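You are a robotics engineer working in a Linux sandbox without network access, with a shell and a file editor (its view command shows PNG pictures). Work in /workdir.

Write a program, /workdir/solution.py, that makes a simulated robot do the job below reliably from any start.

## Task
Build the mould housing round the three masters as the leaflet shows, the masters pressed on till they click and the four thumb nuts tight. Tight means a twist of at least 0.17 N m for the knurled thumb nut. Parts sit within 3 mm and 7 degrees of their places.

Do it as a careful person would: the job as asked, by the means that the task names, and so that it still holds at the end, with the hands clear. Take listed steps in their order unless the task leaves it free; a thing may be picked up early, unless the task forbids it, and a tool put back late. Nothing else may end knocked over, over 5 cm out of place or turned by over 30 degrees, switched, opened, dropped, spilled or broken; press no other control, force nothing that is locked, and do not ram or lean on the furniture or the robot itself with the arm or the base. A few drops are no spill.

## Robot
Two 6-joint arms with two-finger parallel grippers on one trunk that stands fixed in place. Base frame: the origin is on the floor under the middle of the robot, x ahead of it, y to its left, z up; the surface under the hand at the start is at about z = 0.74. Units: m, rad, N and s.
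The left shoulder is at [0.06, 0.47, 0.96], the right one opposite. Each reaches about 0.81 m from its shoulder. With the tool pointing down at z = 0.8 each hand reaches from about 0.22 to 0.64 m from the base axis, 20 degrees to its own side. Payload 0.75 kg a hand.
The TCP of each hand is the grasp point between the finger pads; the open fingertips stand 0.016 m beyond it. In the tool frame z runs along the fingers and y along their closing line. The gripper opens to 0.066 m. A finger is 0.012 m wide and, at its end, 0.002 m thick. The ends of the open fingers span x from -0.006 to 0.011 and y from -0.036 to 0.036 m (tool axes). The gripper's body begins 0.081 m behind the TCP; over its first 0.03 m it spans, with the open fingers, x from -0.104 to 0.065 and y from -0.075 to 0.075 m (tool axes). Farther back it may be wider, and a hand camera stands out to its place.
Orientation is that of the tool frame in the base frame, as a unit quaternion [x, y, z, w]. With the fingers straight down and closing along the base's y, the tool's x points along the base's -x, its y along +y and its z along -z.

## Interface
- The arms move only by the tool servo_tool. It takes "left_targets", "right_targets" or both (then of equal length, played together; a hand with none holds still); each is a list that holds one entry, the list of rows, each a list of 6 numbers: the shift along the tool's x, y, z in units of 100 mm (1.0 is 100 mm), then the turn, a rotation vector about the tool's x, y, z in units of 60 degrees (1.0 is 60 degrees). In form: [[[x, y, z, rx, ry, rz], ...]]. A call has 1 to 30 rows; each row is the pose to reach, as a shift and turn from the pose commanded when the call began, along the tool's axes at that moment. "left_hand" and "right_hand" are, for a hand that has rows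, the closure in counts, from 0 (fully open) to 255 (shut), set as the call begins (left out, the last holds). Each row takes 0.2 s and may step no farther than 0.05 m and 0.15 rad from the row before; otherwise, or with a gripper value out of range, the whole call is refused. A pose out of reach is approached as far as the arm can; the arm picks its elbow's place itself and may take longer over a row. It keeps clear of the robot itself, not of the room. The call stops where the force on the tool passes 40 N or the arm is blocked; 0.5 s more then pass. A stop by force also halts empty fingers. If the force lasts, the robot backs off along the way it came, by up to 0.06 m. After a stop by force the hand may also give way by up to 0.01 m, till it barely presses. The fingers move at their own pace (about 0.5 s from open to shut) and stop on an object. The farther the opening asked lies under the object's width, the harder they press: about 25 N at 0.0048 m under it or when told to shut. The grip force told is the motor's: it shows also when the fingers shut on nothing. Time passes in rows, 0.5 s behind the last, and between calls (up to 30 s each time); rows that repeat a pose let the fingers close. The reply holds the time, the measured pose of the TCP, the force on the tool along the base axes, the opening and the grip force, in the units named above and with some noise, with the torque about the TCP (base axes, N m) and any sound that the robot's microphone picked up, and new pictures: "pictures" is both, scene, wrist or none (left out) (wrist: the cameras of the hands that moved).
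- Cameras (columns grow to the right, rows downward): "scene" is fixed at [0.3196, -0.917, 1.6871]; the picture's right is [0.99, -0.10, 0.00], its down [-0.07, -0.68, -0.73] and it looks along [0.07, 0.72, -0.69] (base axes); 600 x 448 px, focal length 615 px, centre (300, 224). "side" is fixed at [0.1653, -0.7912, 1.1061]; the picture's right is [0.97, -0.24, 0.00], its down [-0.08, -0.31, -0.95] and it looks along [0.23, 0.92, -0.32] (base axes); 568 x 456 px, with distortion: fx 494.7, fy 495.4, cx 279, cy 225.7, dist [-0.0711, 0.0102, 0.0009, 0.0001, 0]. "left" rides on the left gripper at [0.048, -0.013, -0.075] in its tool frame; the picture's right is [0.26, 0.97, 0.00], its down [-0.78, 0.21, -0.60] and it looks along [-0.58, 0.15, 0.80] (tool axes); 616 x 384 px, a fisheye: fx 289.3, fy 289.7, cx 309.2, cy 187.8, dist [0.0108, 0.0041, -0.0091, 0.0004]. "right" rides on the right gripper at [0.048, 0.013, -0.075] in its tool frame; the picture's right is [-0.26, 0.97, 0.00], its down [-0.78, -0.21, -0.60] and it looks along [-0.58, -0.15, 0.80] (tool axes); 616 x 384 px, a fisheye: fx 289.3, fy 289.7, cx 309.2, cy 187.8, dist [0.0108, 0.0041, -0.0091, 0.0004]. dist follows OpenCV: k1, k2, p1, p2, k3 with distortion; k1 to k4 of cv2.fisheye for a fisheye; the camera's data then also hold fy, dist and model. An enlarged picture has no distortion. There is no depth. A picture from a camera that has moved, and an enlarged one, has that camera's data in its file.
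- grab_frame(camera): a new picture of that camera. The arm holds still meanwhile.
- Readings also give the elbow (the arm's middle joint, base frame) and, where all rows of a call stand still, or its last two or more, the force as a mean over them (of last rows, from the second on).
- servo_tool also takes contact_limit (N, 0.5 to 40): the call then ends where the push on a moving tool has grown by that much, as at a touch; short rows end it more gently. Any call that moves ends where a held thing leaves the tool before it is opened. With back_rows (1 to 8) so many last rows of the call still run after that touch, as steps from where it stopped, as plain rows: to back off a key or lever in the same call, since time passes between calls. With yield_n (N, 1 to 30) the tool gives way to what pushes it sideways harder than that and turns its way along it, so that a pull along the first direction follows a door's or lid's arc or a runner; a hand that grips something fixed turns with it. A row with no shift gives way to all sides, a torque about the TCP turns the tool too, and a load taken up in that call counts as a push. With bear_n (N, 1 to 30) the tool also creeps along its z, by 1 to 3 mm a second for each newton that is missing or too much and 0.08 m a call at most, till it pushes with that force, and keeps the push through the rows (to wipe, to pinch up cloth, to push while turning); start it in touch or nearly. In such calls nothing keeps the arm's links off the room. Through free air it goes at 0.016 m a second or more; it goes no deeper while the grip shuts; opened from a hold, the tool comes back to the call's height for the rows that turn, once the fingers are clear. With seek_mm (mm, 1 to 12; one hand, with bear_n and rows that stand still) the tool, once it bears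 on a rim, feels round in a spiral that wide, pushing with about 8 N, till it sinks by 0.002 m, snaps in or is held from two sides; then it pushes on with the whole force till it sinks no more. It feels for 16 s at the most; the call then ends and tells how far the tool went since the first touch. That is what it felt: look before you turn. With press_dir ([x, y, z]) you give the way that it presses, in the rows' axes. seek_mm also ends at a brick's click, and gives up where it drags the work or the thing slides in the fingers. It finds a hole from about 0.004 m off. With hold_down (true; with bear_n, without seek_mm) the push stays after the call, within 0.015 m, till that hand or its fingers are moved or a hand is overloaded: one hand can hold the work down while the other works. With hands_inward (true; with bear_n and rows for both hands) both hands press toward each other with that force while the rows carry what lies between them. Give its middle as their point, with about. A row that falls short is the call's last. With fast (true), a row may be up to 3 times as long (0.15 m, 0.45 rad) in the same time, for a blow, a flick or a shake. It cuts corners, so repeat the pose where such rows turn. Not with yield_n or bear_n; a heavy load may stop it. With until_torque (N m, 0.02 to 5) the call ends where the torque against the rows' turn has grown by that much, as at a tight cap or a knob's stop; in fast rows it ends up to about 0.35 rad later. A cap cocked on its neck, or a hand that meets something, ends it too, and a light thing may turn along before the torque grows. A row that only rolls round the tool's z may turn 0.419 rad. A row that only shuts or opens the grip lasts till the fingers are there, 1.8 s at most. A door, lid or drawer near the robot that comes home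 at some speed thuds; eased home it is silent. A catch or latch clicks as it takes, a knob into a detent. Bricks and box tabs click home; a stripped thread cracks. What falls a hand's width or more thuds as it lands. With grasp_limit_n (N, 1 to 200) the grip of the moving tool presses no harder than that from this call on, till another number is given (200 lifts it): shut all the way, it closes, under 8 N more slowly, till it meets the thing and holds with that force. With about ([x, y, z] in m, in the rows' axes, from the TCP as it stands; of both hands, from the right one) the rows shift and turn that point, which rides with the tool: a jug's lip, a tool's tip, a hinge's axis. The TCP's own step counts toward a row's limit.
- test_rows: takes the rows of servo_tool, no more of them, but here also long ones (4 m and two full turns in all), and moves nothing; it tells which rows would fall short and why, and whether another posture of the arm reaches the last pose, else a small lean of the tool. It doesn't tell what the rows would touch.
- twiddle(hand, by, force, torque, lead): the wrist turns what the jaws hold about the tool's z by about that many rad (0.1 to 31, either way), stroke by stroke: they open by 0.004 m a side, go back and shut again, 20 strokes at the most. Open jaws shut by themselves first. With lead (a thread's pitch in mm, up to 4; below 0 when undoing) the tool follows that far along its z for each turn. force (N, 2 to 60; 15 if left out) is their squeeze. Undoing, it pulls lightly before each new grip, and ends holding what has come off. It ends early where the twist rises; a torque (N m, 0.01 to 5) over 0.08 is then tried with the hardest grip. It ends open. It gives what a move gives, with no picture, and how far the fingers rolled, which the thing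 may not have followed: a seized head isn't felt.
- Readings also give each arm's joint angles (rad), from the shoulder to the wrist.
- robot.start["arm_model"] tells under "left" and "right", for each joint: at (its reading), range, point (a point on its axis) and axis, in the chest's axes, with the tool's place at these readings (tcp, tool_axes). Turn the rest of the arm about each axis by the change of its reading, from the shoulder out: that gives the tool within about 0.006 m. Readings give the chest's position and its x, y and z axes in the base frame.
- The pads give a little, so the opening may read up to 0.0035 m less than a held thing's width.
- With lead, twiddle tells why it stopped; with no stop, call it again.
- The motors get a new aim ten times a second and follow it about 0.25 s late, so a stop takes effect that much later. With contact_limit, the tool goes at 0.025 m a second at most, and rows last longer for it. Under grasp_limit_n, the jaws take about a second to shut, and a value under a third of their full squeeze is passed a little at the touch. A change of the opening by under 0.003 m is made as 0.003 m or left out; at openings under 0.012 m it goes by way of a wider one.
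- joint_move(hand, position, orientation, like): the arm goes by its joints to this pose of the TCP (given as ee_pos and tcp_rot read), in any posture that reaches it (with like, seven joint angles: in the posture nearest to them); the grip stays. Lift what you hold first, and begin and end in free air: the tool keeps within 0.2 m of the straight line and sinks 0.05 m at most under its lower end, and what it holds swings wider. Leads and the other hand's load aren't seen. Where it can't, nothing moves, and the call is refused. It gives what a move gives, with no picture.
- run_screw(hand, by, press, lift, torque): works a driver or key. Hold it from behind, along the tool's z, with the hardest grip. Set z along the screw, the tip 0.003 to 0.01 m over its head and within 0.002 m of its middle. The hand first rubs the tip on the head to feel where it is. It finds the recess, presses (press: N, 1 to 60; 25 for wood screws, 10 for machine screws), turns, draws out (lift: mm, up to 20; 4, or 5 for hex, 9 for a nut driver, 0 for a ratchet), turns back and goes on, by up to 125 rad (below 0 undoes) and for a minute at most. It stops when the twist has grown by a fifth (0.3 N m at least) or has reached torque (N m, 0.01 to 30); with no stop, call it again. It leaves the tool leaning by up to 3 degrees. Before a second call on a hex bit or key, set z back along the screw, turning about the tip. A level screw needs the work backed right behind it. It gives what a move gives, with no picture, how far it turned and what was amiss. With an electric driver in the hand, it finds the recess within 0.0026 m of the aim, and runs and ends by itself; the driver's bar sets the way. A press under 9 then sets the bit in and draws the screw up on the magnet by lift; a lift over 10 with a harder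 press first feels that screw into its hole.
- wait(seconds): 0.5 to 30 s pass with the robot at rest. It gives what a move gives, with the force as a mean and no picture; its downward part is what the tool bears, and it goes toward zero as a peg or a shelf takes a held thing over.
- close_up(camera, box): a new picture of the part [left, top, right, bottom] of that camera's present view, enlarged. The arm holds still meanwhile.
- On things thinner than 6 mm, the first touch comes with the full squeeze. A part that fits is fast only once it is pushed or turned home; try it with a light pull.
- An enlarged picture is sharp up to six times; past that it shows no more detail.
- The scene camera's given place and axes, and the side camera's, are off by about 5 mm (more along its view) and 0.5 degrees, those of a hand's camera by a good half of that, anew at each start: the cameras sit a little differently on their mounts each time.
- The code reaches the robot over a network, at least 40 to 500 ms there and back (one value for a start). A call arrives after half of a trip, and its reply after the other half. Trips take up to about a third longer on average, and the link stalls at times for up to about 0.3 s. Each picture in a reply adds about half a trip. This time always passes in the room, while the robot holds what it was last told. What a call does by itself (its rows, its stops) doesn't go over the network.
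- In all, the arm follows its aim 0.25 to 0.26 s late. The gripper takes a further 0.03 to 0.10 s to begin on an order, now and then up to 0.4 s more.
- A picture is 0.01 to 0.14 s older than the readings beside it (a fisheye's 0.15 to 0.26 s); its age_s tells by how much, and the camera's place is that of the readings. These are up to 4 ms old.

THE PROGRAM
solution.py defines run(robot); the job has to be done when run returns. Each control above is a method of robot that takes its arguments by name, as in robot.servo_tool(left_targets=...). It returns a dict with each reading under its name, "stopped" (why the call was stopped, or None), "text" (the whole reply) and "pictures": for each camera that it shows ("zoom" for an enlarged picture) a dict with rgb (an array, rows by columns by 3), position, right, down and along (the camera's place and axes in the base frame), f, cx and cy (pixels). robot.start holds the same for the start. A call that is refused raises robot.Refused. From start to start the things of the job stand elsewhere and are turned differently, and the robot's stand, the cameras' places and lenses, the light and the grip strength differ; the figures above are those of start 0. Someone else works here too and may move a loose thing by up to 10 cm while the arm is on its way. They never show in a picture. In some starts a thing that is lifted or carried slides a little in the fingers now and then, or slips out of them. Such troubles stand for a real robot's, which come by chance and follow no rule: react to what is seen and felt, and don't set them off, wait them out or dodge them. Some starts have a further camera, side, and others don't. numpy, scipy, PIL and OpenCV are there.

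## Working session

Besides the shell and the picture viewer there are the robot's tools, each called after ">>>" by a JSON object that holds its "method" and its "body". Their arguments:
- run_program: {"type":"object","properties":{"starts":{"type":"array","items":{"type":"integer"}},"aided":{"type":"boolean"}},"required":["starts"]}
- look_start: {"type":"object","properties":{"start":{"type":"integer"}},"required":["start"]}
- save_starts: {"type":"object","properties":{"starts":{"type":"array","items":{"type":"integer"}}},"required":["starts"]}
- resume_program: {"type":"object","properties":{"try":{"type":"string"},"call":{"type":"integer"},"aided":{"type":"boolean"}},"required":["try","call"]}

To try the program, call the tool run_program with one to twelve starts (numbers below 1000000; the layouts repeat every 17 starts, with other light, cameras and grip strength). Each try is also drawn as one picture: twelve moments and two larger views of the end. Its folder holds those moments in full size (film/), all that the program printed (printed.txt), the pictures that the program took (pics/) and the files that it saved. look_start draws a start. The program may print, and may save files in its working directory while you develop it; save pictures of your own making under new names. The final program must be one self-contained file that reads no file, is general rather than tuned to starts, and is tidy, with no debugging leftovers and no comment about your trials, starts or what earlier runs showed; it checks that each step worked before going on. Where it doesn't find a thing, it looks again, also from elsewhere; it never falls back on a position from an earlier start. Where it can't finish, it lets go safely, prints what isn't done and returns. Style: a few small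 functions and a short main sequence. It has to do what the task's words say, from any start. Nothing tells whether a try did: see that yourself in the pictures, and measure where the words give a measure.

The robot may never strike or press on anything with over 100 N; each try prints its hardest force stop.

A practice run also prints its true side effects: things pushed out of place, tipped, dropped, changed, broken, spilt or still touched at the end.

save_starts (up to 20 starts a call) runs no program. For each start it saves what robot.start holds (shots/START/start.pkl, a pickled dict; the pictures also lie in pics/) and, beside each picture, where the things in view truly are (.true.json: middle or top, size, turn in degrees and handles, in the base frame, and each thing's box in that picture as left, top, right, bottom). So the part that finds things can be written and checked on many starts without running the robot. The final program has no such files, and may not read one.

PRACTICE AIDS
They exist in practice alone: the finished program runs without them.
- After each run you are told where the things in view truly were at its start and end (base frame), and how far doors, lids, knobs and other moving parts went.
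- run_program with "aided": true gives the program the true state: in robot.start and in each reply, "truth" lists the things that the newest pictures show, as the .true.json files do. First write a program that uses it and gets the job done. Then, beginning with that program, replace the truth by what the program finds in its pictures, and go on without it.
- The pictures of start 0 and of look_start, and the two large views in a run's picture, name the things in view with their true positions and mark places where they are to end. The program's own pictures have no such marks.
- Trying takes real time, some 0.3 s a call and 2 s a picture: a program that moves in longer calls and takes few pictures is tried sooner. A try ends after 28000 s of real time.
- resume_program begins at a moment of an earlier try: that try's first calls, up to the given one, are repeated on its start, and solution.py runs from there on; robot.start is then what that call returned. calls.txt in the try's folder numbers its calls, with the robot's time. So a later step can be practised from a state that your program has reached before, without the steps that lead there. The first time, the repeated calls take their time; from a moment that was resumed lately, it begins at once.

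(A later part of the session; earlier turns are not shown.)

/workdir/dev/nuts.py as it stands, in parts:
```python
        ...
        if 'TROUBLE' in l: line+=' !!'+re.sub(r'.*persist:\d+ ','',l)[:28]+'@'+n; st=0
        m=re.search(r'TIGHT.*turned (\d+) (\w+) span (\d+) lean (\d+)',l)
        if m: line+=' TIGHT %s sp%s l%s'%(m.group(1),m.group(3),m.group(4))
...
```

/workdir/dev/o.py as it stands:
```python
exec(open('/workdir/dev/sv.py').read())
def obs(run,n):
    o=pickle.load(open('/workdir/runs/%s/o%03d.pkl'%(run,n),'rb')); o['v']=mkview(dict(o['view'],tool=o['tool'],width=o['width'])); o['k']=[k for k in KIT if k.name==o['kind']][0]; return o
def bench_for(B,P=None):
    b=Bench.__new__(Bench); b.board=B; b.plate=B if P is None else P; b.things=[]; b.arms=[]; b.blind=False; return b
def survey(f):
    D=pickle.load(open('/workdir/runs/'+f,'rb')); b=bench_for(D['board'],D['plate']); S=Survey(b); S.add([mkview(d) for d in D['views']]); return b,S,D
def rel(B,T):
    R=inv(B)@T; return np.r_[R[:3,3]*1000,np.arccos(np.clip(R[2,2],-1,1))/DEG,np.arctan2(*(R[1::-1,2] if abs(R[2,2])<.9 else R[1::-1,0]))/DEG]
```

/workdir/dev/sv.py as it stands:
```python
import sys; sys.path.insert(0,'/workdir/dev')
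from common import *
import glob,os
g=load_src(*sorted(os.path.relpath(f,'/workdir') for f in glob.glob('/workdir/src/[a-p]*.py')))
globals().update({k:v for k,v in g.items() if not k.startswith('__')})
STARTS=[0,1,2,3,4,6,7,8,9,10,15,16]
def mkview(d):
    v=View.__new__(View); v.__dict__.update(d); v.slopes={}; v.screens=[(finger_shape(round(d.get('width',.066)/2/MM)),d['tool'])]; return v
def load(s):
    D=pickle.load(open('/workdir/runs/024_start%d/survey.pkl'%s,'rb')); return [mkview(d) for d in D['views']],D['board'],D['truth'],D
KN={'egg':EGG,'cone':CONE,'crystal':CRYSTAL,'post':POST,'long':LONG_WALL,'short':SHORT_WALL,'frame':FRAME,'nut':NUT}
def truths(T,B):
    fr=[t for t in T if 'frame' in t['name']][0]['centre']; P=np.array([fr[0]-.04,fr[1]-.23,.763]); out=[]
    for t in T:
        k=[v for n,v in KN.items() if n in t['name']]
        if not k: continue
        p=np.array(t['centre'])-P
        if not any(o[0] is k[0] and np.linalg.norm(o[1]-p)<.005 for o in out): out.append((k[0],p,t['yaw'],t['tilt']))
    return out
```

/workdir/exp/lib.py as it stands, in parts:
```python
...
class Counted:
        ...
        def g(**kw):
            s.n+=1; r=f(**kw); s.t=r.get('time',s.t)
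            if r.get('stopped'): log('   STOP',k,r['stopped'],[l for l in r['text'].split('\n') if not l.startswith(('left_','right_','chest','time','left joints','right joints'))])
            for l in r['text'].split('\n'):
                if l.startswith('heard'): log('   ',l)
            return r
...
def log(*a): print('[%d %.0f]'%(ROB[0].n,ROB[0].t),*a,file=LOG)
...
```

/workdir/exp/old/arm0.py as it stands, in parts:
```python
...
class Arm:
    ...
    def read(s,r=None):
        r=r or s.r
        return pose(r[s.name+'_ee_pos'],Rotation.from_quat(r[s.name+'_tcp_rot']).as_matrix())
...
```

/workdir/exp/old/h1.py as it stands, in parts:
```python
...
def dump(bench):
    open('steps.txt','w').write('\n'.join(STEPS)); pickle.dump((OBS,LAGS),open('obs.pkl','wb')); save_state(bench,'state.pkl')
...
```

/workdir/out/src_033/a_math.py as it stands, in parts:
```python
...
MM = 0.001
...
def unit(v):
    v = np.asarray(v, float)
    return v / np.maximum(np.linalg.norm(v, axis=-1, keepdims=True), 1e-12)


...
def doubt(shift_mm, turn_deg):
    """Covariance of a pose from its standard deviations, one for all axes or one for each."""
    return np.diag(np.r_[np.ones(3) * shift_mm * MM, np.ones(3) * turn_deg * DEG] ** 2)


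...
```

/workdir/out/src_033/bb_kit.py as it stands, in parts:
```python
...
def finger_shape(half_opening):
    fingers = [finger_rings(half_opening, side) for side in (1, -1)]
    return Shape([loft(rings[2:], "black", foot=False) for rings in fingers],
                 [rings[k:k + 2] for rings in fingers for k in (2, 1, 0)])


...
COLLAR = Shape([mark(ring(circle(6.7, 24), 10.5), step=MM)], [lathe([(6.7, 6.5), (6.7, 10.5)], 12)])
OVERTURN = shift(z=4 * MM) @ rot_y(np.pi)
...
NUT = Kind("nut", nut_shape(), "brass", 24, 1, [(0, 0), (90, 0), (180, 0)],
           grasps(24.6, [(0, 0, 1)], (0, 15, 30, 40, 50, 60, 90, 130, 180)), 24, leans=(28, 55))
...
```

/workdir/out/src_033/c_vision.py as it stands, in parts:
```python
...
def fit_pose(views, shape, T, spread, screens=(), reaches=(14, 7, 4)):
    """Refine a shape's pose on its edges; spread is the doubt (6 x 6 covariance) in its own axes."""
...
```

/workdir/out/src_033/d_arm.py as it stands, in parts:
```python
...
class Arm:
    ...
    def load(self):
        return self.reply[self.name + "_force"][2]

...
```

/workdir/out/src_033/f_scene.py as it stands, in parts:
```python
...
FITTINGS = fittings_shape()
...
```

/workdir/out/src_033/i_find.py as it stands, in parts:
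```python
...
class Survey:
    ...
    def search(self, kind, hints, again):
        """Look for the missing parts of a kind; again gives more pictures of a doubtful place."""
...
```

>>> {"method": "run_program", "body": {"starts": [81]}}

```text
start 81: the program ran to its end; ended at 71 s after 285 calls; force stops 0; side effects: none; picture: runs/034_start81/film.png
truly, at the start (base frame, m): slotted corner post middle [0.286, 0.14, 0.775], turned -113.0 degrees; slotted corner post middle [0.396, 0.37, 0.775], turned 160.0 degrees; slotted corner post middle [0.272, 0.288, 0.764], turned 180.0 degrees; slotted corner post middle [0.288, 0.353, 0.775], turned -162.0 degrees; long acrylic wall middle [0.55, -0.185, 0.773], turned -90.0 degrees; long acrylic wall middle [0.495, -0.185, 0.773], turned -90.0 degrees; short acrylic wall middle [0.44, -0.185, 0.773], turned -90.0 degrees; short acrylic wall middle [0.385, -0.185, 0.773], turned -90.0 degrees; black clamp frame middle [0.51, 0.27, 0.766], turned -90.0 degrees; orange egg master middle [0.374, -0.027, 0.762], turned 34.0 degrees; purple crystal master middle [0.355, 0.13, 0.762], turned -9.0 degrees; red cone master middle [0.369, 0.063, 0.759], turned 89.0 degrees; knurled thumb nut middle [0.294, -0.083, 0.757], turned -63.0 degrees; knurled thumb nut middle [0.575, 0.012, 0.757], turned -48.0 degrees; knurled thumb nut middle [0.517, -0.289, 0.757], turned -34.0 degrees; knurled thumb nut middle [0.434, -0.315, 0.746], turned 172.0 degrees
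truly, at the end (base frame, m): slotted corner post middle [0.286, 0.14, 0.775], turned -113.0 degrees; slotted corner post middle [0.396, 0.37, 0.775], turned 160.0 degrees; slotted corner post middle [0.272, 0.288, 0.764], turned 180.0 degrees; slotted corner post middle [0.288, 0.353, 0.775], turned -162.0 degrees; long acrylic wall middle [0.55, -0.185, 0.773], turned -90.0 degrees; long acrylic wall middle [0.495, -0.185, 0.773], turned -90.0 degrees; short acrylic wall middle [0.44, -0.185, 0.773], turned -90.0 degrees; short acrylic wall middle [0.385, -0.185, 0.773], turned -90.0 degrees; black clamp frame middle [0.51, 0.27, 0.766], turned -90.0 degrees; orange egg master middle [0.374, -0.027, 0.762], turned 34.0 degrees; purple crystal master middle [0.355, 0.13, 0.762], turned -9.0 degrees; red cone master middle [0.369, 0.063, 0.759], turned 89.0 degrees; knurled thumb nut middle [0.294, -0.083, 0.757], turned -63.0 degrees; knurled thumb nut middle [0.575, 0.012, 0.757], turned -48.0 degrees; knurled thumb nut middle [0.517, -0.289, 0.757], turned -34.0 degrees; knurled thumb nut middle [0.434, -0.315, 0.746], turned 172.0 degrees
```

```bash
cd /workdir; cp out/solution_033.py solution.py; tail -20 runs/034_start81/log.txt | cut -c1-260; head -260 runs/034_start81/log.txt | cut -d' ' -f3- | sort | awk 'NR%6==1' | cut -c1-230
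```

```text
[266 54] 0 [ 341.9   35.6  847.9 -176.1  -22.9  -19.9] [ 344.8   33.6  854.8 -176.9  -23.3  -20.3] ["left joints allow a turn about the tool's z of: [1.222, -4.712]"] None
[267 55] 1 [ 341.9   35.6  842.9 -176.1  -22.9  -19.9] [ 344.7   33.9  850.1 -176.8  -23.3  -20.1] ["left joints allow a turn about the tool's z of: [1.222, -4.712]"] None
[268 56] 2 [ 341.9   35.6  837.9 -176.1  -22.9  -19.9] [ 344.9   33.2  844.8 -176.9  -23.2  -20.3] ["left joints allow a turn about the tool's z of: [1.222, -4.712]"] None
[269 57] 3 [ 341.9   35.6  832.9 -176.1  -22.9  -19.9] [ 344.5   34.   838.4 -176.7  -23.3  -20.1] ["left joints allow a turn about the tool's z of: [1.222, -4.712]"] None
[270 58] 4 [ 341.9   35.6  827.9 -176.1  -22.9  -19.9] [ 344.5   33.6  833.7 -176.7  -23.3  -20.3] ["left joints allow a turn about the tool's z of: [1.222, -4.712]"] None
[271 58] 5 [ 341.9   35.6  822.9 -176.1  -22.9  -19.9] [ 344.6   32.9  829.5 -176.7  -23.3  -20.3] ["left joints allow a turn about the tool's z of: [1.222, -4.712]"] None
[272 59] 6 [ 341.9   35.6  817.9 -176.1  -22.9  -19.9] [ 344.8   33.1  824.5 -176.8  -23.2  -20.3] ["left joints allow a turn about the tool's z of: [1.222, -4.712]"] None
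[273 60] 7 [ 341.9   35.6  812.9 -176.1  -22.9  -19.9] [ 344.5   33.2  819.1 -176.7  -23.3  -20.3] ["left joints allow a turn about the tool's z of: [1.396, -4.712]"] None
[274 61] 8 [ 341.9   35.6  807.9 -176.1  -22.9  -19.9] [ 344.7   32.5  813.8 -176.7  -23.3  -20.3] ["left joints allow a turn about the tool's z of: [1.396, -4.712]"] None
[275 62] 9 [ 341.9   35.6  802.9 -176.1  -22.9  -19.9] [ 344.3   33.2  809.  -176.8  -23.2  -20.3] ["left joints allow a turn about the tool's z of: [1.396, -4.712]"] None
[276 63] 10 [ 341.9   35.6  797.9 -176.1  -22.9  -19.9] [ 344.5   33.   803.9 -176.8  -23.2  -20.3] ["left joints allow a turn about the tool's z of: [1.396, -4.712]"] None
[277 64] 11 [ 341.9   35.6  792.9 -176.1  -22.9  -19.9] [ 344.8   32.4  799.4 -176.9  -23.   -20.3] ["left joints allow a turn about the tool's z of: [1.396, -4.712]"] None
[278 65] 12 [ 341.9   35.6  787.9 -176.1  -22.9  -19.9] [ 344.7   32.8  793.8 -176.8  -23.2  -20.3] ["left joints allow a turn about the tool's z of: [1.396, -4.712]"] None
[279 65] 13 [ 341.9   35.6  782.9 -176.1  -22.9  -19.9] [ 344.8   32.3  789.4 -176.8  -23.2  -20.3] ["left joints allow a turn about the tool's z of: [1.396, -4.712]"] None
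[280 66] 0 [ 341.9   35.6  792.9 -176.1  -22.9  -19.9] [ 343.5   35.3  788.9 -175.9  -23.2  -19.8] ["left joints allow a turn about the tool's z of: [1.396, -4.712]"] None
[281 67] 1 [ 341.9   35.6  802.9 -176.1  -22.9  -19.9] [ 342.6   37.3  793.6 -175.4  -23.3  -19.4] ["left joints allow a turn about the tool's z of: [1.396, -4.712]"] None
[282 68] 2 [ 341.9   35.6  812.9 -176.1  -22.9  -19.9] [ 341.4   39.2  800.9 -175.   -23.1  -19.2] ["left joints allow a turn about the tool's z of: [1.396, -4.712]"] None
[283 69] 3 [ 341.9   35.6  822.9 -176.1  -22.9  -19.9] [ 341.7   39.2  811.  -175.   -23.1  -19.2] ["left joints allow a turn about the tool's z of: [1.222, -4.712]"] None
[284 70] 4 [ 341.9   35.6  832.9 -176.1  -22.9  -19.9] [ 341.6   39.5  821.3 -174.9  -23.3  -19.2] ["left joints allow a turn about the tool's z of: [1.222, -4.712]"] None
[285 71] 5 [ 341.9   35.6  842.9 -176.1  -22.9  -19.9] [ 341.9   39.   831.  -174.9  -23.3  -19.2] ["left joints allow a turn about the tool's z of: [1.222, -4.712]"] None
0.004 8 'every row is in reach'
0.005 5 'every row is in reach'
0.006 6 'every row is in reach'
0.007 6 'every row is in reach'
0.008 10 'left hand would fall short: row 7, 8, 9, 10 (row 7: joint 6 at its end (1 is at the shoulder); short by 0.006 m and 0.908 rad; another posture of the arm reaches the last pose)'
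0.008 8 'every row is in reach'
0.009 9 'every row is in reach'
0.011 9 'every row is in reach'
0.013 5 'every row is in reach'
0.014 6 'every row is in reach'
0.015 6 'every row is in reach'
0.016 7 'every row is in reach'
0.019 4 'every row is in reach'
0.021 5 'every row is in reach'
0.022 11 'left hand would fall short: row 9, 10, 11 (row 9: joint 6 at its end (1 is at the shoulder); short by 0.012 m and 0.017 rad; another posture of the arm reaches the last pose)'
0.024 5 'every row is in reach'
0.026 10 'every row is in reach'
0.027 5 'every row is in reach'
0.028 5 'every row is in reach'
0.029 6 'every row is in reach'
0.032 8 'every row is in reach'
0.035 5 'every row is in reach'
0.036 8 'every row is in reach'
0.039 5 'every row is in reach'
0.041 5 'every row is in reach'
0.042 10 'every row is in reach'
0.044 6 'every row is in reach'
0.046 6 'every row is in reach'
0.048 5 'every row is in reach'
0.050 6 'every row is in reach'
0.051 8 'every row is in reach'
0.053 5 'every row is in reach'
0.054 6 'every row is in reach'
0.056 6 'every row is in reach'
0.059 5 'every row is in reach'
0.060 8 'every row is in reach'
0.062 7 'every row is in reach'
0.065 5 'every row is in reach'
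0.066 6 'every row is in reach'
0.068 4 'every row is in reach'
0.069 9 'every row is in reach'
0.071 5 'every row is in reach'
0.072 7 'every row is in reach'
0.074 6 'every row is in reach'
```

```bash
cd /workdir; cat > /tmp/b.py <<'E'
exec(open('/workdir/dev/o.py').read())
import glob,re
rows=[]
for d in sorted(glob.glob('/workdir/runs/033_start*'))+sorted(glob.glob('/workdir/runs/032_start*')):
    for l in open(d+'/log.txt'):
        m=re.search(r'\] +(\d+) nut (held)? fit .*sup ([\d.]+)',l)
        if not m or float(m.group(3))<.3: continue
        if not m.group(2): continue
        o=obs(d.split('/')[-1],int(m.group(1))); v=o['v']; T=o['T']
        facing=T[:3,2]@unit(v.T[:3,3]-T[:3,3])
        U=T if facing>0 else T@OVERTURN
        r=fit_pose([v],COLLAR,U,doubt(1,.1))
        rows.append((d.split('/')[-1],int(m.group(1)),facing,r.support,r.count,float(m.group(3))))
import pickle; pickle.dump(rows,open('/tmp/rows.pkl','wb'))
R=np.array([r[2:] for r in rows]); print(len(R))
for lo,hi in((-1,-.5),(-.5,0),(0,.3),(.3,.5),(.5,.7),(.7,1)):
    k=(R[:,0]>lo)&(R[:,0]<=hi); print(lo,hi,k.sum(),np.sort(R[k,1]).round(2)[-14:])
for r in rows:
    if r[3]>.35 or r[2]<0: print(r[0],r[1],'%.2f %.2f %d %.2f'%r[2:])
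E
python3 /tmp/b.py
```

```text
324
-1 -0.5 1 [0.3]
-0.5 0 6 [0.47 0.5  0.5  0.77 0.77 0.79]
0 0.3 2 [0.18 0.37]
0.3 0.5 28 [0.37 0.37 0.38 0.38 0.38 0.39 0.41 0.43 0.44 0.46 0.51 0.58 0.7  0.8 ]
0.5 0.7 49 [0.32 0.32 0.32 0.32 0.33 0.34 0.35 0.35 0.39 0.39 0.6  0.81 0.81 0.9 ]
0.7 1 238 [0.75 0.76 0.77 0.78 0.79 0.8  0.86 0.89 0.89 0.91 0.92 0.92 0.93 0.94]
033_start70 2 0.52 0.39 48 0.63
033_start70 3 0.53 0.35 48 0.75
033_start76 143 -0.51 0.30 48 0.37
033_start77 144 0.37 0.38 48 0.75
033_start77 152 -0.21 0.77 42 0.77
033_start77 153 -0.22 0.50 42 0.55
033_start77 160 0.26 0.37 44 0.62
033_start81 3 0.42 0.37 48 0.73
033_start82 117 -0.23 0.79 43 0.76
033_start82 118 -0.23 0.47 44 0.60
033_start82 122 0.41 0.36 48 0.72
033_start82 158 0.38 0.38 48 0.77
033_start82 159 0.38 0.58 48 0.75
033_start84 166 0.45 0.80 48 0.51
033_start84 167 0.42 0.46 48 0.47
033_start84 170 0.45 0.51 48 0.49
033_start84 171 0.45 0.70 48 0.50
033_start84 183 0.72 0.43 48 0.57
033_start84 184 0.72 0.56 48 0.62
033_start84 187 0.72 0.52 48 0.60
033_start84 190 0.72 0.55 48 0.62
033_start84 193 0.72 0.55 48 0.64
033_start84 196 0.74 0.44 48 0.58
033_start84 202 -0.22 0.77 44 0.72
033_start84 203 -0.21 0.50 44 0.57
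032_start46 132 0.98 0.93 48 0.59
032_start46 133 0.98 0.91 48 0.55
032_start46 138 0.97 0.89 48 0.63
032_start46 139 0.97 0.89 48 0.52
032_start46 144 0.97 0.94 48 0.61
032_start46 145 0.97 0.92 48 0.55
032_start46 150 0.96 0.92 48 0.61
032_start46 151 0.95 0.86 48 0.60
032_start46 156 0.94 0.73 48 0.66
032_start46 157 0.93 0.65 48 0.66
032_start46 162 0.91 0.69 48 0.58
032_start46 163 0.72 0.64 48 0.65
032_start46 168 0.65 0.60 48 0.51
032_start46 169 0.60 0.81 48 0.55
032_start46 174 0.59 0.81 48 0.54
032_start46 175 0.59 0.90 48 0.57
032_start46 180 0.91 0.80 48 0.59
032_start46 181 0.91 0.66 48 0.64
032_start46 186 0.90 0.69 48 0.59
032_start46 187 0.90 0.71 48 0.63
032_start46 192 0.90 0.69 48 0.60
032_start46 193 0.90 0.70 48 0.61
032_start46 198 0.90 0.70 48 0.58
032_start46 199 0.90 0.69 48 0.60
032_start46 204 0.90 0.70 48 0.59
032_start46 205 0.90 0.77 48 0.61
032_start46 210 0.90 0.71 48 0.59
032_start46 211 0.90 0.75 48 0.62
032_start46 216 0.90 0.72 48 0.58
032_start46 217 0.90 0.78 48 0.59
032_start46 222 0.90 0.76 48 0.59
032_start46 223 0.90 0.79 48 0.62
032_start46 228 0.90 0.74 48 0.58
032_start47 2 0.38 0.44 48 0.71
032_start47 3 0.39 0.41 48 0.69
032_start53 2 0.57 0.39 48 0.69
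032_start67 93 0.41 0.37 48 0.75
032_start67 99 0.40 0.38 48 0.62
032_start67 105 0.39 0.43 48 0.61
032_start67 111 0.42 0.39 48 0.62
032_start67 127 0.42 0.35 48 0.69
```

```bash
cd /workdir; sed -n '/^def fit_pose/,/^def slid/p' src/c_vision.py; sed -n '/def nut_shape/,/^def /p' src/bb_kit.py | head -20; cat > /tmp/b.py <<'E'
exec(open('/workdir/dev/o.py').read())
import pickle
rows=pickle.load(open('/tmp/rows.pkl','rb')); out=[]
for run,n,facing,rim,_,sup in rows:
    o=obs(run,n); v=o['v']; T=o['T']
    if facing<0: T=T@OVERTURN
    cov=[(finger_shape(round(o['width']/2/MM)),o['tool'])]
    a=fit_pose([v],NUT.shape,T,doubt(.7,1),cov,(7,4)); b=fit_pose([v],NUT.shape,T@OVERTURN,doubt(.7,1),cov,(7,4))
    r=fit_pose([v],COLLAR,b.T@OVERTURN,doubt(.4,.1),cov,(7,4))
    bad=facing<0 or (run=='033_start84' and 160<n<200) or (run=='032_start46' and n>=132)
    out.append((run,n,abs(facing),bad,a.support,b.support,r.support,a.support*a.count,b.support*b.count))
pickle.dump(out,open('/tmp/out.pkl','wb'))
for lo,hi in((0,.3),(.3,.5),(.5,.7),(.7,.85),(.85,1)):
  for bad in(0,1):
    R=np.array([o[4:] for o in out if lo<o[2]<=hi and o[3]==bad]).reshape(-1,5)
    if not len(R): continue
    f=(lambda x:np.sort(x)[:7].round(2)) if bad else (lambda x:np.sort(x)[::-1][:7].round(2))
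    print(lo,hi,'BAD' if bad else 'ok ',len(R),'dsup',f(R[:,1]-R[:,0]),'rim',f(R[:,2]),'sum',f(R[:,1]-R[:,0]+R[:,2]))
E
python3 /tmp/b.py
```

```text
def fit_pose(views, shape, T, spread, screens=(), reaches=(14, 7, 4)):
    """Refine a shape's pose on its edges; spread is the doubt (6 x 6 covariance) in its own axes."""
    prior, expected = np.linalg.inv(spread), T
    for reach in reaches:
        rates, offsets, weights, tones = [], [], [], []
        for view in views:
            edges, at, normal = visible_edges(view, shape, T, screens)
            if len(edges):
                offset, weight = edge_peaks(edge_strength(view, edges, at, normal, reach))
                rates.append(edge_rates(view, T, edges["at"], normal))
                offsets.append(offset)
                weights.append(weight)
                tones.append(edges["tone"])
        if sum(map(len, rates)) < 12:
            return Fit(expected, information=prior)
        rates, offsets, weights, tones = map(np.concatenate, (rates, offsets, weights, tones))
        drift, step = to_vector(inv(expected) @ T), np.zeros(6)
        for width in np.geomspace(reach / 2.5, max(reach / 8, 0.6), 7):
            miss = offsets - (rates @ step)[:, None]
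            share = weights * np.exp(-0.5 * (miss / width) ** 2)
            share /= share.sum(1, keepdims=True) + 0.1
            trust = share.sum(1) / (2.5 * width) ** 2
            information = rates.T @ (rates * trust[:, None])
            pull = rates.T @ (share * offsets).sum(1) / (2.5 * width) ** 2
            step = np.linalg.solve(information + prior, pull - prior @ drift)
        T = T @ from_vector(step)
    leeway = np.maximum(0.3 * MM * np.linalg.norm(rates[:, :3], axis=1), 1)[:, None]
    found = (weights * np.exp(-0.5 * ((offsets - (rates @ step)[:, None]) / leeway) ** 2)).max(1)
    support = np.average(found, weights=np.where((tones == 0) & (leeway[:, 0] > 1), 0.3, 1))
    return Fit(T, support, len(rates), information)


def slid(views, shape, T, slides, blur, screens=()):
def nut_shape():
    disc, collar = lathe([(12.3, -2.5), (12.3, 6.5)]), lathe([(6.7, -6.5), (6.7, -2.5)])
    bores = [mark(ring(circle(2.73, 24), 6.5 * end), end) for end in (1, -1)]
    return Shape([loft(disc, "brass"), loft(collar)] + bores, [disc[:, ::2], collar[:, ::3]])


def finger_rings(half_opening, side):
0 0.3 ok  2 dsup [-0.28 -0.32] rim [0.17 0.17] sum [-0.1  -0.15]
0 0.3 BAD 6 dsup [0.17 0.17 0.18 0.29 0.32 0.34] rim [0.46 0.49 0.49 0.76 0.78 0.79] sum [0.64 0.67 0.67 1.06 1.1  1.13]
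0.3 0.5 ok  24 dsup [-0.24 -0.25 -0.28 -0.29 -0.31 -0.32 -0.34] rim [0.41 0.37 0.37 0.35 0.3  0.28 0.24] sum [ 0.14  0.13  0.1   0.03  0.02 -0.07 -0.09]
0.3 0.5 BAD 4 dsup [-0.09 -0.06  0.1   0.12] rim [0.4  0.46 0.52 0.79] sum [0.31 0.47 0.57 0.91]
0.5 0.7 ok  45 dsup [-0.25 -0.28 -0.3  -0.3  -0.31 -0.31 -0.31] rim [0.39 0.35 0.35 0.33 0.32 0.32 0.31] sum [ 0.13  0.05  0.   -0.01 -0.02 -0.03 -0.04]
0.5 0.7 BAD 5 dsup [-0.45  0.15  0.16  0.16  0.21] rim [0.27 0.79 0.85 0.86 0.9 ] sum [-0.17  0.95  1.01  1.06  1.07]
0.7 0.85 ok  94 dsup [-0.21 -0.23 -0.25 -0.27 -0.27 -0.29 -0.3 ] rim [0.29 0.29 0.27 0.27 0.26 0.26 0.26] sum [ 0.02 -0.01 -0.03 -0.03 -0.04 -0.05 -0.06]
0.7 0.85 BAD 7 dsup [0.02 0.05 0.05 0.06 0.06 0.07 0.07] rim [0.43 0.44 0.54 0.56 0.56 0.57 0.62] sum [0.49 0.49 0.6  0.61 0.62 0.63 0.64]
0.85 1 ok  109 dsup [-0.17 -0.2  -0.2  -0.2  -0.2  -0.21 -0.21] rim [0.08 0.06 0.06 0.05 0.04 0.04 0.03] sum [-0.16 -0.18 -0.19 -0.19 -0.19 -0.19 -0.2 ]
0.85 1 BAD 28 dsup [0.01 0.05 0.05 0.07 0.07 0.08 0.08] rim [0.65 0.65 0.67 0.69 0.69 0.69 0.7 ] sum [0.66 0.7  0.76 0.77 0.78 0.78 0.78]
```

```bash
cd /workdir; cat > /tmp/c.py <<'E'
exec(open('/workdir/dev/o.py').read())
import glob,re,pickle
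out=[]
for d in sorted(glob.glob('/workdir/runs/033_start*'))+sorted(glob.glob('/workdir/runs/032_start*')):
    run=d.split('/')[-1]
    for l in open(d+'/log.txt'):
        m=re.search(r'\] +(\d+) nut  fit .*sup ([\d.]+)',l)
        if not m or float(m.group(2))<.3: continue
        o=obs(run,int(m.group(1))); v=o['v']; T=o['T']; R=rel(o['board'],T)
        if R[2]>40 and R[3]<8: continue
        facing=T[:3,2]@unit(v.T[:3,3]-T[:3,3])
        if facing<0: T=T@OVERTURN
        cov=[(FITTINGS,o['board'])]
        a=fit_pose([v],NUT.shape,T,doubt(.7,1),cov,(7,4)); b=fit_pose([v],NUT.shape,T@OVERTURN,doubt(.7,1),cov,(7,4))
        r=fit_pose([v],COLLAR,b.T@OVERTURN,doubt(.4,.1),cov,(7,4))
        out.append((run,int(m.group(1)),facing,R[3],a.support,b.support,r.support,b.support-a.support+r.support))
print(len(out))
for o in sorted(out,key=lambda o:o[-1]):
    if o[-1]>.05 or o[2]<0: print(o[0],o[1],'facing %.2f tilt %.0f a %.2f b %.2f rim %.2f  sum %.2f'%o[2:])
E
python3 /tmp/c.py
```

```text
123
033_start76 142 facing -0.37 tilt 89 a 0.49 b 0.34 rim 0.14  sum -0.01
032_start47 4 facing 0.59 tilt 0 a 0.76 b 0.51 rim 0.29  sum 0.05
032_start46 127 facing 0.71 tilt 0 a 0.71 b 0.49 rim 0.27  sum 0.05
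032_start46 4 facing 0.74 tilt 0 a 0.52 b 0.33 rim 0.27  sum 0.08
032_start53 4 facing 0.74 tilt 1 a 0.56 b 0.38 rim 0.28  sum 0.11
033_start70 4 facing 0.71 tilt 1 a 0.53 b 0.37 rim 0.29  sum 0.14
032_start46 94 facing 0.71 tilt 0 a 0.54 b 0.38 rim 0.30  sum 0.14
033_start84 197 facing 0.83 tilt 1 a 0.57 b 0.59 rim 0.37  sum 0.38
033_start84 182 facing 0.77 tilt 26 a 0.62 b 0.63 rim 0.39  sum 0.39
033_start84 179 facing 0.99 tilt 26 a 0.62 b 0.61 rim 0.51  sum 0.49
033_start84 168 facing 0.33 tilt 90 a 0.47 b 0.55 rim 0.42  sum 0.50
033_start82 115 facing 0.82 tilt 1 a 0.58 b 0.63 rim 0.53  sum 0.58
033_start84 200 facing 0.94 tilt 1 a 0.47 b 0.58 rim 0.48  sum 0.60
033_start84 165 facing 0.36 tilt 90 a 0.52 b 0.61 rim 0.52  sum 0.62
033_start84 204 facing -0.17 tilt 90 a 0.44 b 0.56 rim 0.53  sum 0.64
033_start82 119 facing -0.19 tilt 90 a 0.45 b 0.56 rim 0.54  sum 0.65
033_start84 169 facing 0.32 tilt 90 a 0.47 b 0.58 rim 0.55  sum 0.66
032_start46 176 facing 0.71 tilt 0 a 0.59 b 0.64 rim 0.66  sum 0.71
033_start84 201 facing -0.42 tilt 179 a 0.53 b 0.64 rim 0.61  sum 0.72
032_start46 179 facing 0.95 tilt 0 a 0.59 b 0.65 rim 0.70  sum 0.76
033_start77 154 facing -0.16 tilt 90 a 0.43 b 0.54 rim 0.68  sum 0.79
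033_start77 150 facing 0.59 tilt 1 a 0.54 b 0.67 rim 0.66  sum 0.79
033_start82 116 facing -0.43 tilt 179 a 0.55 b 0.70 rim 0.65  sum 0.80
032_start46 131 facing 0.99 tilt 1 a 0.55 b 0.68 rim 0.88  sum 1.01
033_start77 151 facing -0.41 tilt 179 a 0.60 b 0.72 rim 0.89  sum 1.01
```

```bash
cd /workdir; cat > /tmp/d.py <<'E'
import glob,re,numpy as np
def nums(s): return np.array([float(x) for x in re.findall(r'-?\d+\.?\d*',s)])
A=[]
for d in sorted(glob.glob('/workdir/runs/033_start*'))+sorted(glob.glob('/workdir/runs/032_start*')):
    F=[];slot=-1
    for l in open(d+'/log.txt'):
        m=re.search(r'=== slot (\d+)',l)
        if m: slot=int(m.group(1))
        m=re.search(r'(\d+) plate \[(.*)\] sup ([\d.]+) (\d+)',l)
        if m: F.append((int(m.group(1)),slot,nums(m.group(2)),float(m.group(3)),int(m.group(4))))
    for k,f in enumerate(F):
        prev=next((g for g in F[:k][::-1] if g[4]>60 and g[3]>.6),None); nxt=next((g for g in F[k+1:] if g[4]>60 and g[3]>.6),None)
        p=prev[2][:2] if prev else np.zeros(2); n=nxt[2][:2] if nxt else p
        e=min(np.linalg.norm(f[2][:2]-p),np.linalg.norm(f[2][:2]-n))
        A.append((f[1],f[4],f[3],e))
        if f[1]<12 and f[4]>0 and e>1.6 or e>3: print(d[-11:],f[0],'slot',f[1],f[2],f[3],f[4],'err %.1f'%e)
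A=np.array(A)
for lo,hi,n in((0,3,'masters'),(3,7,'posts'),(7,11,'walls'),(11,12,'frame'),(12,16,'nuts')):
    k=(A[:,0]>=lo)&(A[:,0]<hi); print(n,k.sum(),'count pct',np.percentile(A[k,1],[5,10,25,50,75]),'share<30 %.2f'%(A[k,1]<30).mean(),'share<60 %.2f'%(A[k,1]<60).mean())
E
python3 /tmp/d.py; sed -n '/^def visible_edges/,/^def edge_strength/p' src/c_vision.py
```

```text
033_start74 50 slot 8 [-0.6 -3.5 -0.   0.   0.1] 0.54 75 err 4.2
033_start74 52 slot 8 [-0.6 -3.5 -0.   0.   0.1] 0.0 0 err 4.2
033_start74 54 slot 8 [-1.1 -2.  -0.   0.   0. ] 0.92 40 err 2.6
033_start75 98 slot 13 [ 6.3 -0.7 -0.   0.   0.7] 0.73 37 err 3.3
033_start78 44 slot 5 [-5.3  1.7 -0.   0.   0.2] 0.76 14 err 4.7
033_start78 46 slot 5 [-5.3  0.6 -0.   0.   0.1] 0.98 12 err 4.5
033_start78 48 slot 5 [-9.3  0.8 -0.   0.   0.1] 0.84 14 err 8.5
033_start84 43 slot 5 [-6.2  1.  -0.   0.   0.1] 0.76 14 err 2.8
033_start84 45 slot 5 [-6.2  1.2 -0.   0.   0.1] 0.88 12 err 2.8
032_start46 66 slot 8 [-4.2  0.5 -0.   0.  -0.2] 0.69 67 err 3.4
032_start48 123 slot 8 [ 0.  -2.1  0.   0.  -0.3] 0.86 67 err 2.4
032_start48 125 slot 8 [-1.4 -4.   0.   0.   0.1] 0.88 81 err 1.7
032_start48 195 slot 14 [-6.4 -5.6  0.1  0.   0.3] 0.67 101 err 3.8
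032_start51 140 slot 13 [-6.   9.2 -0.1  0.   1.6] 0.13 69 err 10.9
032_start51 142 slot 13 [  1.1 -20.6  -0.1   0.   -2.1] 0.06 1472 err 21.0
032_start51 144 slot 13 [ 1.6 46.  -0.1  0.  22.7] 0.13 1128 err 45.6
032_start51 146 slot 13 [ -3.  -17.7  -0.1   0.    0.1] 0.1 1217 err 18.4
032_start51 148 slot 13 [ -0.1 -19.5  -0.1   0.   -0.8] 0.06 1440 err 19.9
032_start56 109 slot 13 [-0.3  3.9 -0.   0.   0.5] 0.57 119 err 3.4
032_start56 111 slot 13 [ 0.2  3.7 -0.   0.   0.7] 0.42 126 err 3.4
032_start56 115 slot 13 [-0.1  4.3 -0.   0.   1.1] 0.57 117 err 3.9
032_start56 117 slot 13 [-1.2  3.9 -0.   0.   0.8] 0.39 119 err 3.3
032_start56 121 slot 13 [-2.1  5.6 -0.   0.   1.6] 0.55 118 err 5.1
032_start56 123 slot 13 [-3.5  5.5  0.   0.   2.2] 0.39 120 err 5.0
032_start56 127 slot 13 [0.1 5.4 0.  0.  2.5] 0.62 42 err 5.0
032_start56 129 slot 13 [-3.5  7.   0.   0.   2.9] 0.59 59 err 3.5
032_start56 133 slot 13 [1.6 6.7 0.  0.  3.4] 0.63 39 err 6.8
032_start56 135 slot 13 [-2.3  7.8  0.   0.   2.8] 0.47 79 err 3.2
032_start57 98 slot 12 [ 1.2 -1.3  0.   0.  -0.6] 0.6 1363 err 3.4
032_start61 95 slot 12 [ 1.8 -3.6 -0.   0.  -0.1] 0.45 78 err 3.2
032_start62 122 slot 13 [-0.2 -4.6  0.   0.  -3.4] 0.81 43 err 4.7
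032_start67 137 slot 12 [-2.5 -8.3 -0.   0.  -2.7] 0.29 78 err 3.5
masters 95 count pct [ 62.7  66.2 119.  136.  154. ] share<30 0.01 share<60 0.02
posts 100 count pct [ 0.   0.  36.  56.  95.5] share<30 0.22 share<60 0.59
walls 128 count pct [  0.    24.8   48.75  81.   132.25] share<30 0.11 share<60 0.34
frame 23 count pct [ 60.1  61.2  62.5  70.  110.5] share<30 0.00 share<60 0.04
nuts 389 count pct [  0.   21.8  66.  106.  190. ] share<30 0.14 share<60 0.23
def visible_edges(view, shape, T, screens=(), limit=500):
    """The shape's edge points that show in the view, their pixels and their outward normals there."""
    edges, eye = shape.edges, apply(inv(T), view.T[:3, 3])
    sight = unit(eye - edges["at"])
    a, b = (sight * edges["face"]).sum(1), (sight * edges["other"]).sum(1)
    outline = (a > 0) != (b > 0)
    shows = np.choose(edges["kind"], [outline, (a > 0) | (b > 0), a > 0.1])
    shows &= np.abs((sight * edges["along"]).sum(1)) < 0.97
    edges, outline = edges[shows], outline[shows]
    shows = view.clear(apply(T, edges["at"]), screens)
    shows[shows] = ~shape.hides(eye, edges["at"][shows], -0.15 * MM)
    keep = np.flatnonzero(shows)[::int(shows.sum() // limit) + 1]
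    edges = edges[keep]
    edges["tone"][~outline[keep] & (edges["kind"] == CREASE) & (edges["tone"] != 1)] = 0
    local = inv(view.T) @ T
    at = view.project(apply(local, edges["at"]))
    normal = unit(view.project(apply(local, edges["at"] + 0.1 * MM * edges["along"])) - at) @ [[0, -1], [1, 0]]
    outward = np.where((edges["kind"] == MARK)[:, None] | (edges["tone"] == 1)[:, None],
                       edges["other"], edges["face"] + edges["other"])
    outward = view.project(apply(local, edges["at"] + 0.1 * MM * outward)) - at
    return edges, at, normal * np.where((outward * normal).sum(1) < 0, -1, 1)[:, None]


def edge_strength(view, edges, at, normal, reach):
```

```bash
cd /workdir; cat dev/t_w.py | head -30; grep -h heard runs/03[23]_start*/log.txt | sed 's/.*heard/heard/' | sed 's/[0-9.]\+/N/g' | sort | uniq -c; grep -h "TIGHT" runs/03[23]_start*/log.txt | sed 's/.*turned//' | awk '{print $2,$4,$6}' | sort | uniq -c | sort -k3 -n | head -20
```

```text
exec(open('/workdir/dev/t_seq.py').read().split("if __name__")[0])
np.set_printoptions(precision=2,suppress=True,linewidth=200)
def loadb(f):
    S=pickle.load(open('/workdir/runs/'+f,'rb')); b=Bench(R); b.blind=False
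    x=S['cal'][0]; b.board=pose(x[:3])@rot_z(x[3]); b.plate=S['plate']
    for s,(T,d) in zip(b.slots,S['slots']): s.T,s.done=T,d
    for n,T,sl in S['things']:
        t=Thing(K[n],T); b.things.append(t)
        if sl is not None: t.slot=b.slots[sl]; b.slots[sl].thing=t
    for a,(e,eye,aim,hold,k) in zip(b.arms,S['arms']): a.errors,a.eye=e,eye; a.reply=dict(a.reply)
    return b
if __name__=='__main__':
    b=loadb('030_start44/state7.pkl'); print(b.board[:3,3],[a.errors*([1/DEG]*6+[1000]*3) for a in b.arms])
    for t in b.things:
        if t.slot is None: print(t.kind.name,rel(b,t.T))
    for t in loose(b,LONG_WALL):
        P=Plan(b,t,b.slots[7]); c=pick_costs(b,P.relief,t); print(rel(b,t.T),'pick',c.min((1,2,3)),'direct',P.direct.min(1),P.first_grasp()[0])
        print(c[1].min((0,1))[:91].reshape(5,13)); print(P.direct[0][:65].reshape(5,13))
      1 heard: pop
     72 heard: snap
      1 right 38 48
      1 right 40 48
      1 right 52 48
      1 right 80 42
      1 right 85 35
      2 right 88 42
      1 right 92 42
      1 right 95 35
      1 left 100 25
      1 right 100 35
      2 right 107 35
      1 right 112 25
      2 right 112 35
      1 right 117 35
      1 right 122 25
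      1 left 125 35
      1 right 125 15
      1 right 125 25
      2 right 128 25
      1 right 130 25
```

```bash
cd /workdir; cat dev/t_seq.py; cat dev/t_hold.py | head -40; awk -F'[][ ]' '$2>=1011 && $2<=1070' runs/033_start78/log.txt | cut -c1-150
```

```text
exec(open('/workdir/dev/sv.py').read())
import time
L=pickle.load(open('/workdir/out/layouts.pkl','rb')); K={k.name:k for k in KIT}
class R: start=pickle.load(open('/workdir/shots/5/start.pkl','rb'))
def mkbench(s):
    b=Bench(R); B=pose(np.round((L[s][0][:3,3]-(.47,.04,.763))/.05)*.05+(.47,.04,.763)); b.board=b.plate=B; b.blind=False; b.things=[Thing(K[n],B@inv(L[s][0])@T) for n,T in L[s][1]]
    for a in b.arms: a.reply=dict(a.reply)
    return b
def rel(bench,T):
    R=inv(bench.board)@T; return np.r_[R[:3,3]*1000,np.arccos(np.clip(R[2,2],-1,1))/DEG,np.arctan2(*(R[1::-1,2] if abs(R[2,2])<.9 else R[1::-1,0]))/DEG].round().astype(int).tolist()
OUT=[]
def pick(b,a,t,skew,l,n): a.held=t; a.hold=inv(t.kind.grasps[n]); a.reply[a.name+'_width']=t.kind.widths[n]-.0015; OUT.append(a.name[0]+'%.0f'%(np.arccos(-t.kind.grasps[n][2,2])/DEG)+'*'*int(t.kind.risks[n]>0)+'~'*int(skew!=0)); return True
def put_down(b,a,T): a.held.T=settled(b,a.held.kind,T); a.held=None; OUT.append('.')
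def hand_over(b,a,T,l,n): t=a.held; a.held=None; OUT.append('>'); pick(b,b.other(a),t,0,l,n); return b.other(a)
def insert(b,a,slot,T): a.held.T=b.plate@T; a.held=None
def debug_plan(t,c,*a): OUT.append(' %s(%.0f)'%(t.kind.name[:4],c)+(str(rel(B_[0],t.T)) if c==np.inf else ''))
B_=[0]
g.update(pick=pick,put_down=put_down,hand_over=hand_over,insert=insert,debug_plan=debug_plan,debug_move=lambda *a:0)
def sim(b,slot):
    OUT.clear(); B_[0]=b; fetch_early(b)
    ts=loose(b,slot.kind); t=ts[0] if len(ts)==1 else min(ts,key=lambda t:Plan(b,t,slot).first_grasp()[0])
    try: carry(b,t,slot)
    except Trouble as e: OUT.append(' FAIL '+str(e))
    for a in b.arms: a.held=None
    t.T=b.plate@slot.T; t.slot=slot; slot.thing=t
    return ''.join(OUT)
if __name__=='__main__':
  for s in (map(int,sys.argv[1:]) if sys.argv[1:] else sorted(L)):
    b=mkbench(s); t0=time.time(); print(s,' |'.join(sim(b,slot) for slot in b.slots),'%.0fs'%(time.time()-t0),flush=True)
exec(open('/workdir/dev/sv.py').read())
import time
class R: start=pickle.load(open('/workdir/shots/0/start.pkl','rb'))
ARC_STEP=5*DEG
def prodding(arm, relief, points, leans):
    turns = (rot_z(np.arange(24)[:, None] * 15 * DEG) @ rot_y(np.pi + np.array(leans) * DEG)).reshape(-1, 4, 4)
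    poses = (pose(points)[:, None] @ turns @ pose(-FINGERTIP)).reshape(-1,4,4)
    askew = abs(np.cross(unit((poses[:, :3, 3] - arm.shoulder) * (1,1,0)), poses[:, :3, 2])[:, 2])
    return poses, strain(arm, relief, shift(z=6*MM) @ poses, 0) + 8 * askew
SK=np.r_[PALM.skin(25*MM),finger_shape(0).skin(20*MM)]; print(len(SK))
def clear_of(tool, points):
    local = apply(np.float32(inv(tool)), np.float32(points))
    return np.minimum(PALM.distance(local), finger_shape(19).distance(local)).min(-1)
def arcs(arm,relief,seated):
    for grasp, _, _ in grasps(0, [(0, 0, 0.5)], (0, 15, 25,35, 42, 48, 54)):
        lean = round(np.arccos(-grasp[2, 2].clip(-1,1)) / DEG)
        arc = seated@rot_z(-np.arange(144) * ARC_STEP) @ grasp @ shift(0 if lean else 3 * MM)
        q=arm.joints(arc)
        fine = (arm.slack(arc) > 0.04)&(q[:,2]>0.5)
        fine &= relief.room(shift(z=-1.5 * MM) @ arc, hand_points(19)) == 3
        fine[1:] &= abs(np.diff(q, axis=0)).max(1) < 0.2
        yield lean,arc[longest_run(fine)][:55]
for P in [(.47,.04),(.52,.14),(.52,.04),(.47,.09),(.57,.09)]:
    b=Bench(R); b.blind=False; b.board=b.plate=shift(*P,.763)
    b.things=[Thing(s.kind,b.plate@s.T) for s in b.slots]
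    for t in b.things[12:]:
      out=[]; t0=time.time(); relief=b.relief(t)
      for arm in b.arms:
        h=b.other(arm)
        spots=apply(b.plate,np.array([(0,75,51),(0,-75,51),(45,35,51),(-45,35,51),(45,-35,51),(-45,-35,51)])*MM)
        poses,costs=prodding(h,relief,spots,(0,15,-15,30,-30,45,-45,55,-55))
        ok=np.argsort(costs)[:300]; ok=ok[costs[ok]<9]; opts=[]
        for lean,arc in arcs(arm,relief,shift(*t.T[:2,3],.763+NUT_SEAT)):
            if len(arc)<3: continue
            pts=apply(poses[ok],SK)
            clear=np.array([clear_of(T,pts) for T in arc[::2]]).repeat(2,0)[:len(arc)]>20*MM
            ln=np.array([len(arc[longest_run(c)]) for c in clear.T]); m=np.log(np.maximum(ln-2,1e-3))-lean/60-.08*costs[ok]; k=m.argmax()
            opts.append((m[k],'%s lean %d arc %d(%d) hold %s lean %.0f c %.1f'%(arm.name,lean,5*(ln[k]-1),5*(len(arc)-1),((apply(poses[ok[k]],FINGERTIP)[:2]-P)*1000).round(),np.degrees(np.arccos(-poses[ok[k]][2,2].clip(-1,1))),costs[ok[k]])))
        out+=sorted(opts)[::-1][:1+(t is b.things[12])]
      print(P,(t.T[:2,3]-P)*1000,'%.1fs'%(time.time()-t0)); [print('      %.2f %s'%o) for o in sorted(out)[::-1] if o[0]>-3]
[1011 1152]    93 nut held fit [-177.8  -88.4   28.     1.1  166. ] sup 0.53 66 change [-1.6  0.1  0.5  0.   0.1 -0. ]
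[1011 1152]    seat left lean 40 [ 45.  -75.   62.1]
[1013 1154]    94 nut held fit [ 15.9 -60.2  81.2   1.  150.3] sup 0.63 67 change [ 0.2 -0.   0.2  0.  -0.5 -0.1]
[1014 1154]    95 byframe [  -0.7    0.6   49.6    1.  -179.9] sup 0.87 64
[1014 1154]    96 plate [-1.2  0.5 -0.   0.   0.2] sup 0.75 70
[1021 1161]     gate h 2.0 stray 0.19 load 1.3 w 22.0
[1027 1166]     end h 0.9 stray 0.37 load 2.0 w 22.0
[1034 1172]    97 byframe [   0.1    0.1   49.6    1.  -179.9] sup 0.90 40
[1034 1172]    98 plate [-0.7  0.3 -0.   0.   0.2] sup 0.00 0
[1035 1172]    99 nut  fit [ 44.4 -74.9  62.6   0.  150.2] sup 0.55 73 change [-0.1  0.3  0.5  0.   0.   0. ]
[1035 1172] TROUBLE stroke_arc:1910 < __init__:1938 < screw_down:2029 < fill:2152 < persist:2194 the right hand cannot turn the nut
[1069 1234]    100 byframe [   0.8   -0.    49.6    1.  -179.9] sup 0.66 1388
[1069 1234]    101 plate [-0.3  0.2 -0.   0.   0.1] sup 0.72 1201
[1069 1234] STOCK 12 views; missing [] cpu 82
[1069 1234]    nut [-60, -384, -16, 0, -1]; nut [-120, -188, -5, 0, 3]; nut [45, -74, 63, 2, 4]; nut [-119, -312, -5, 0, 0]
[1069 1234] TROUBLE stroke_arc:1910 < __init__:1938 < screw_down:2029 < fill:2152 < persist:2194 the right hand cannot turn the nut
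```

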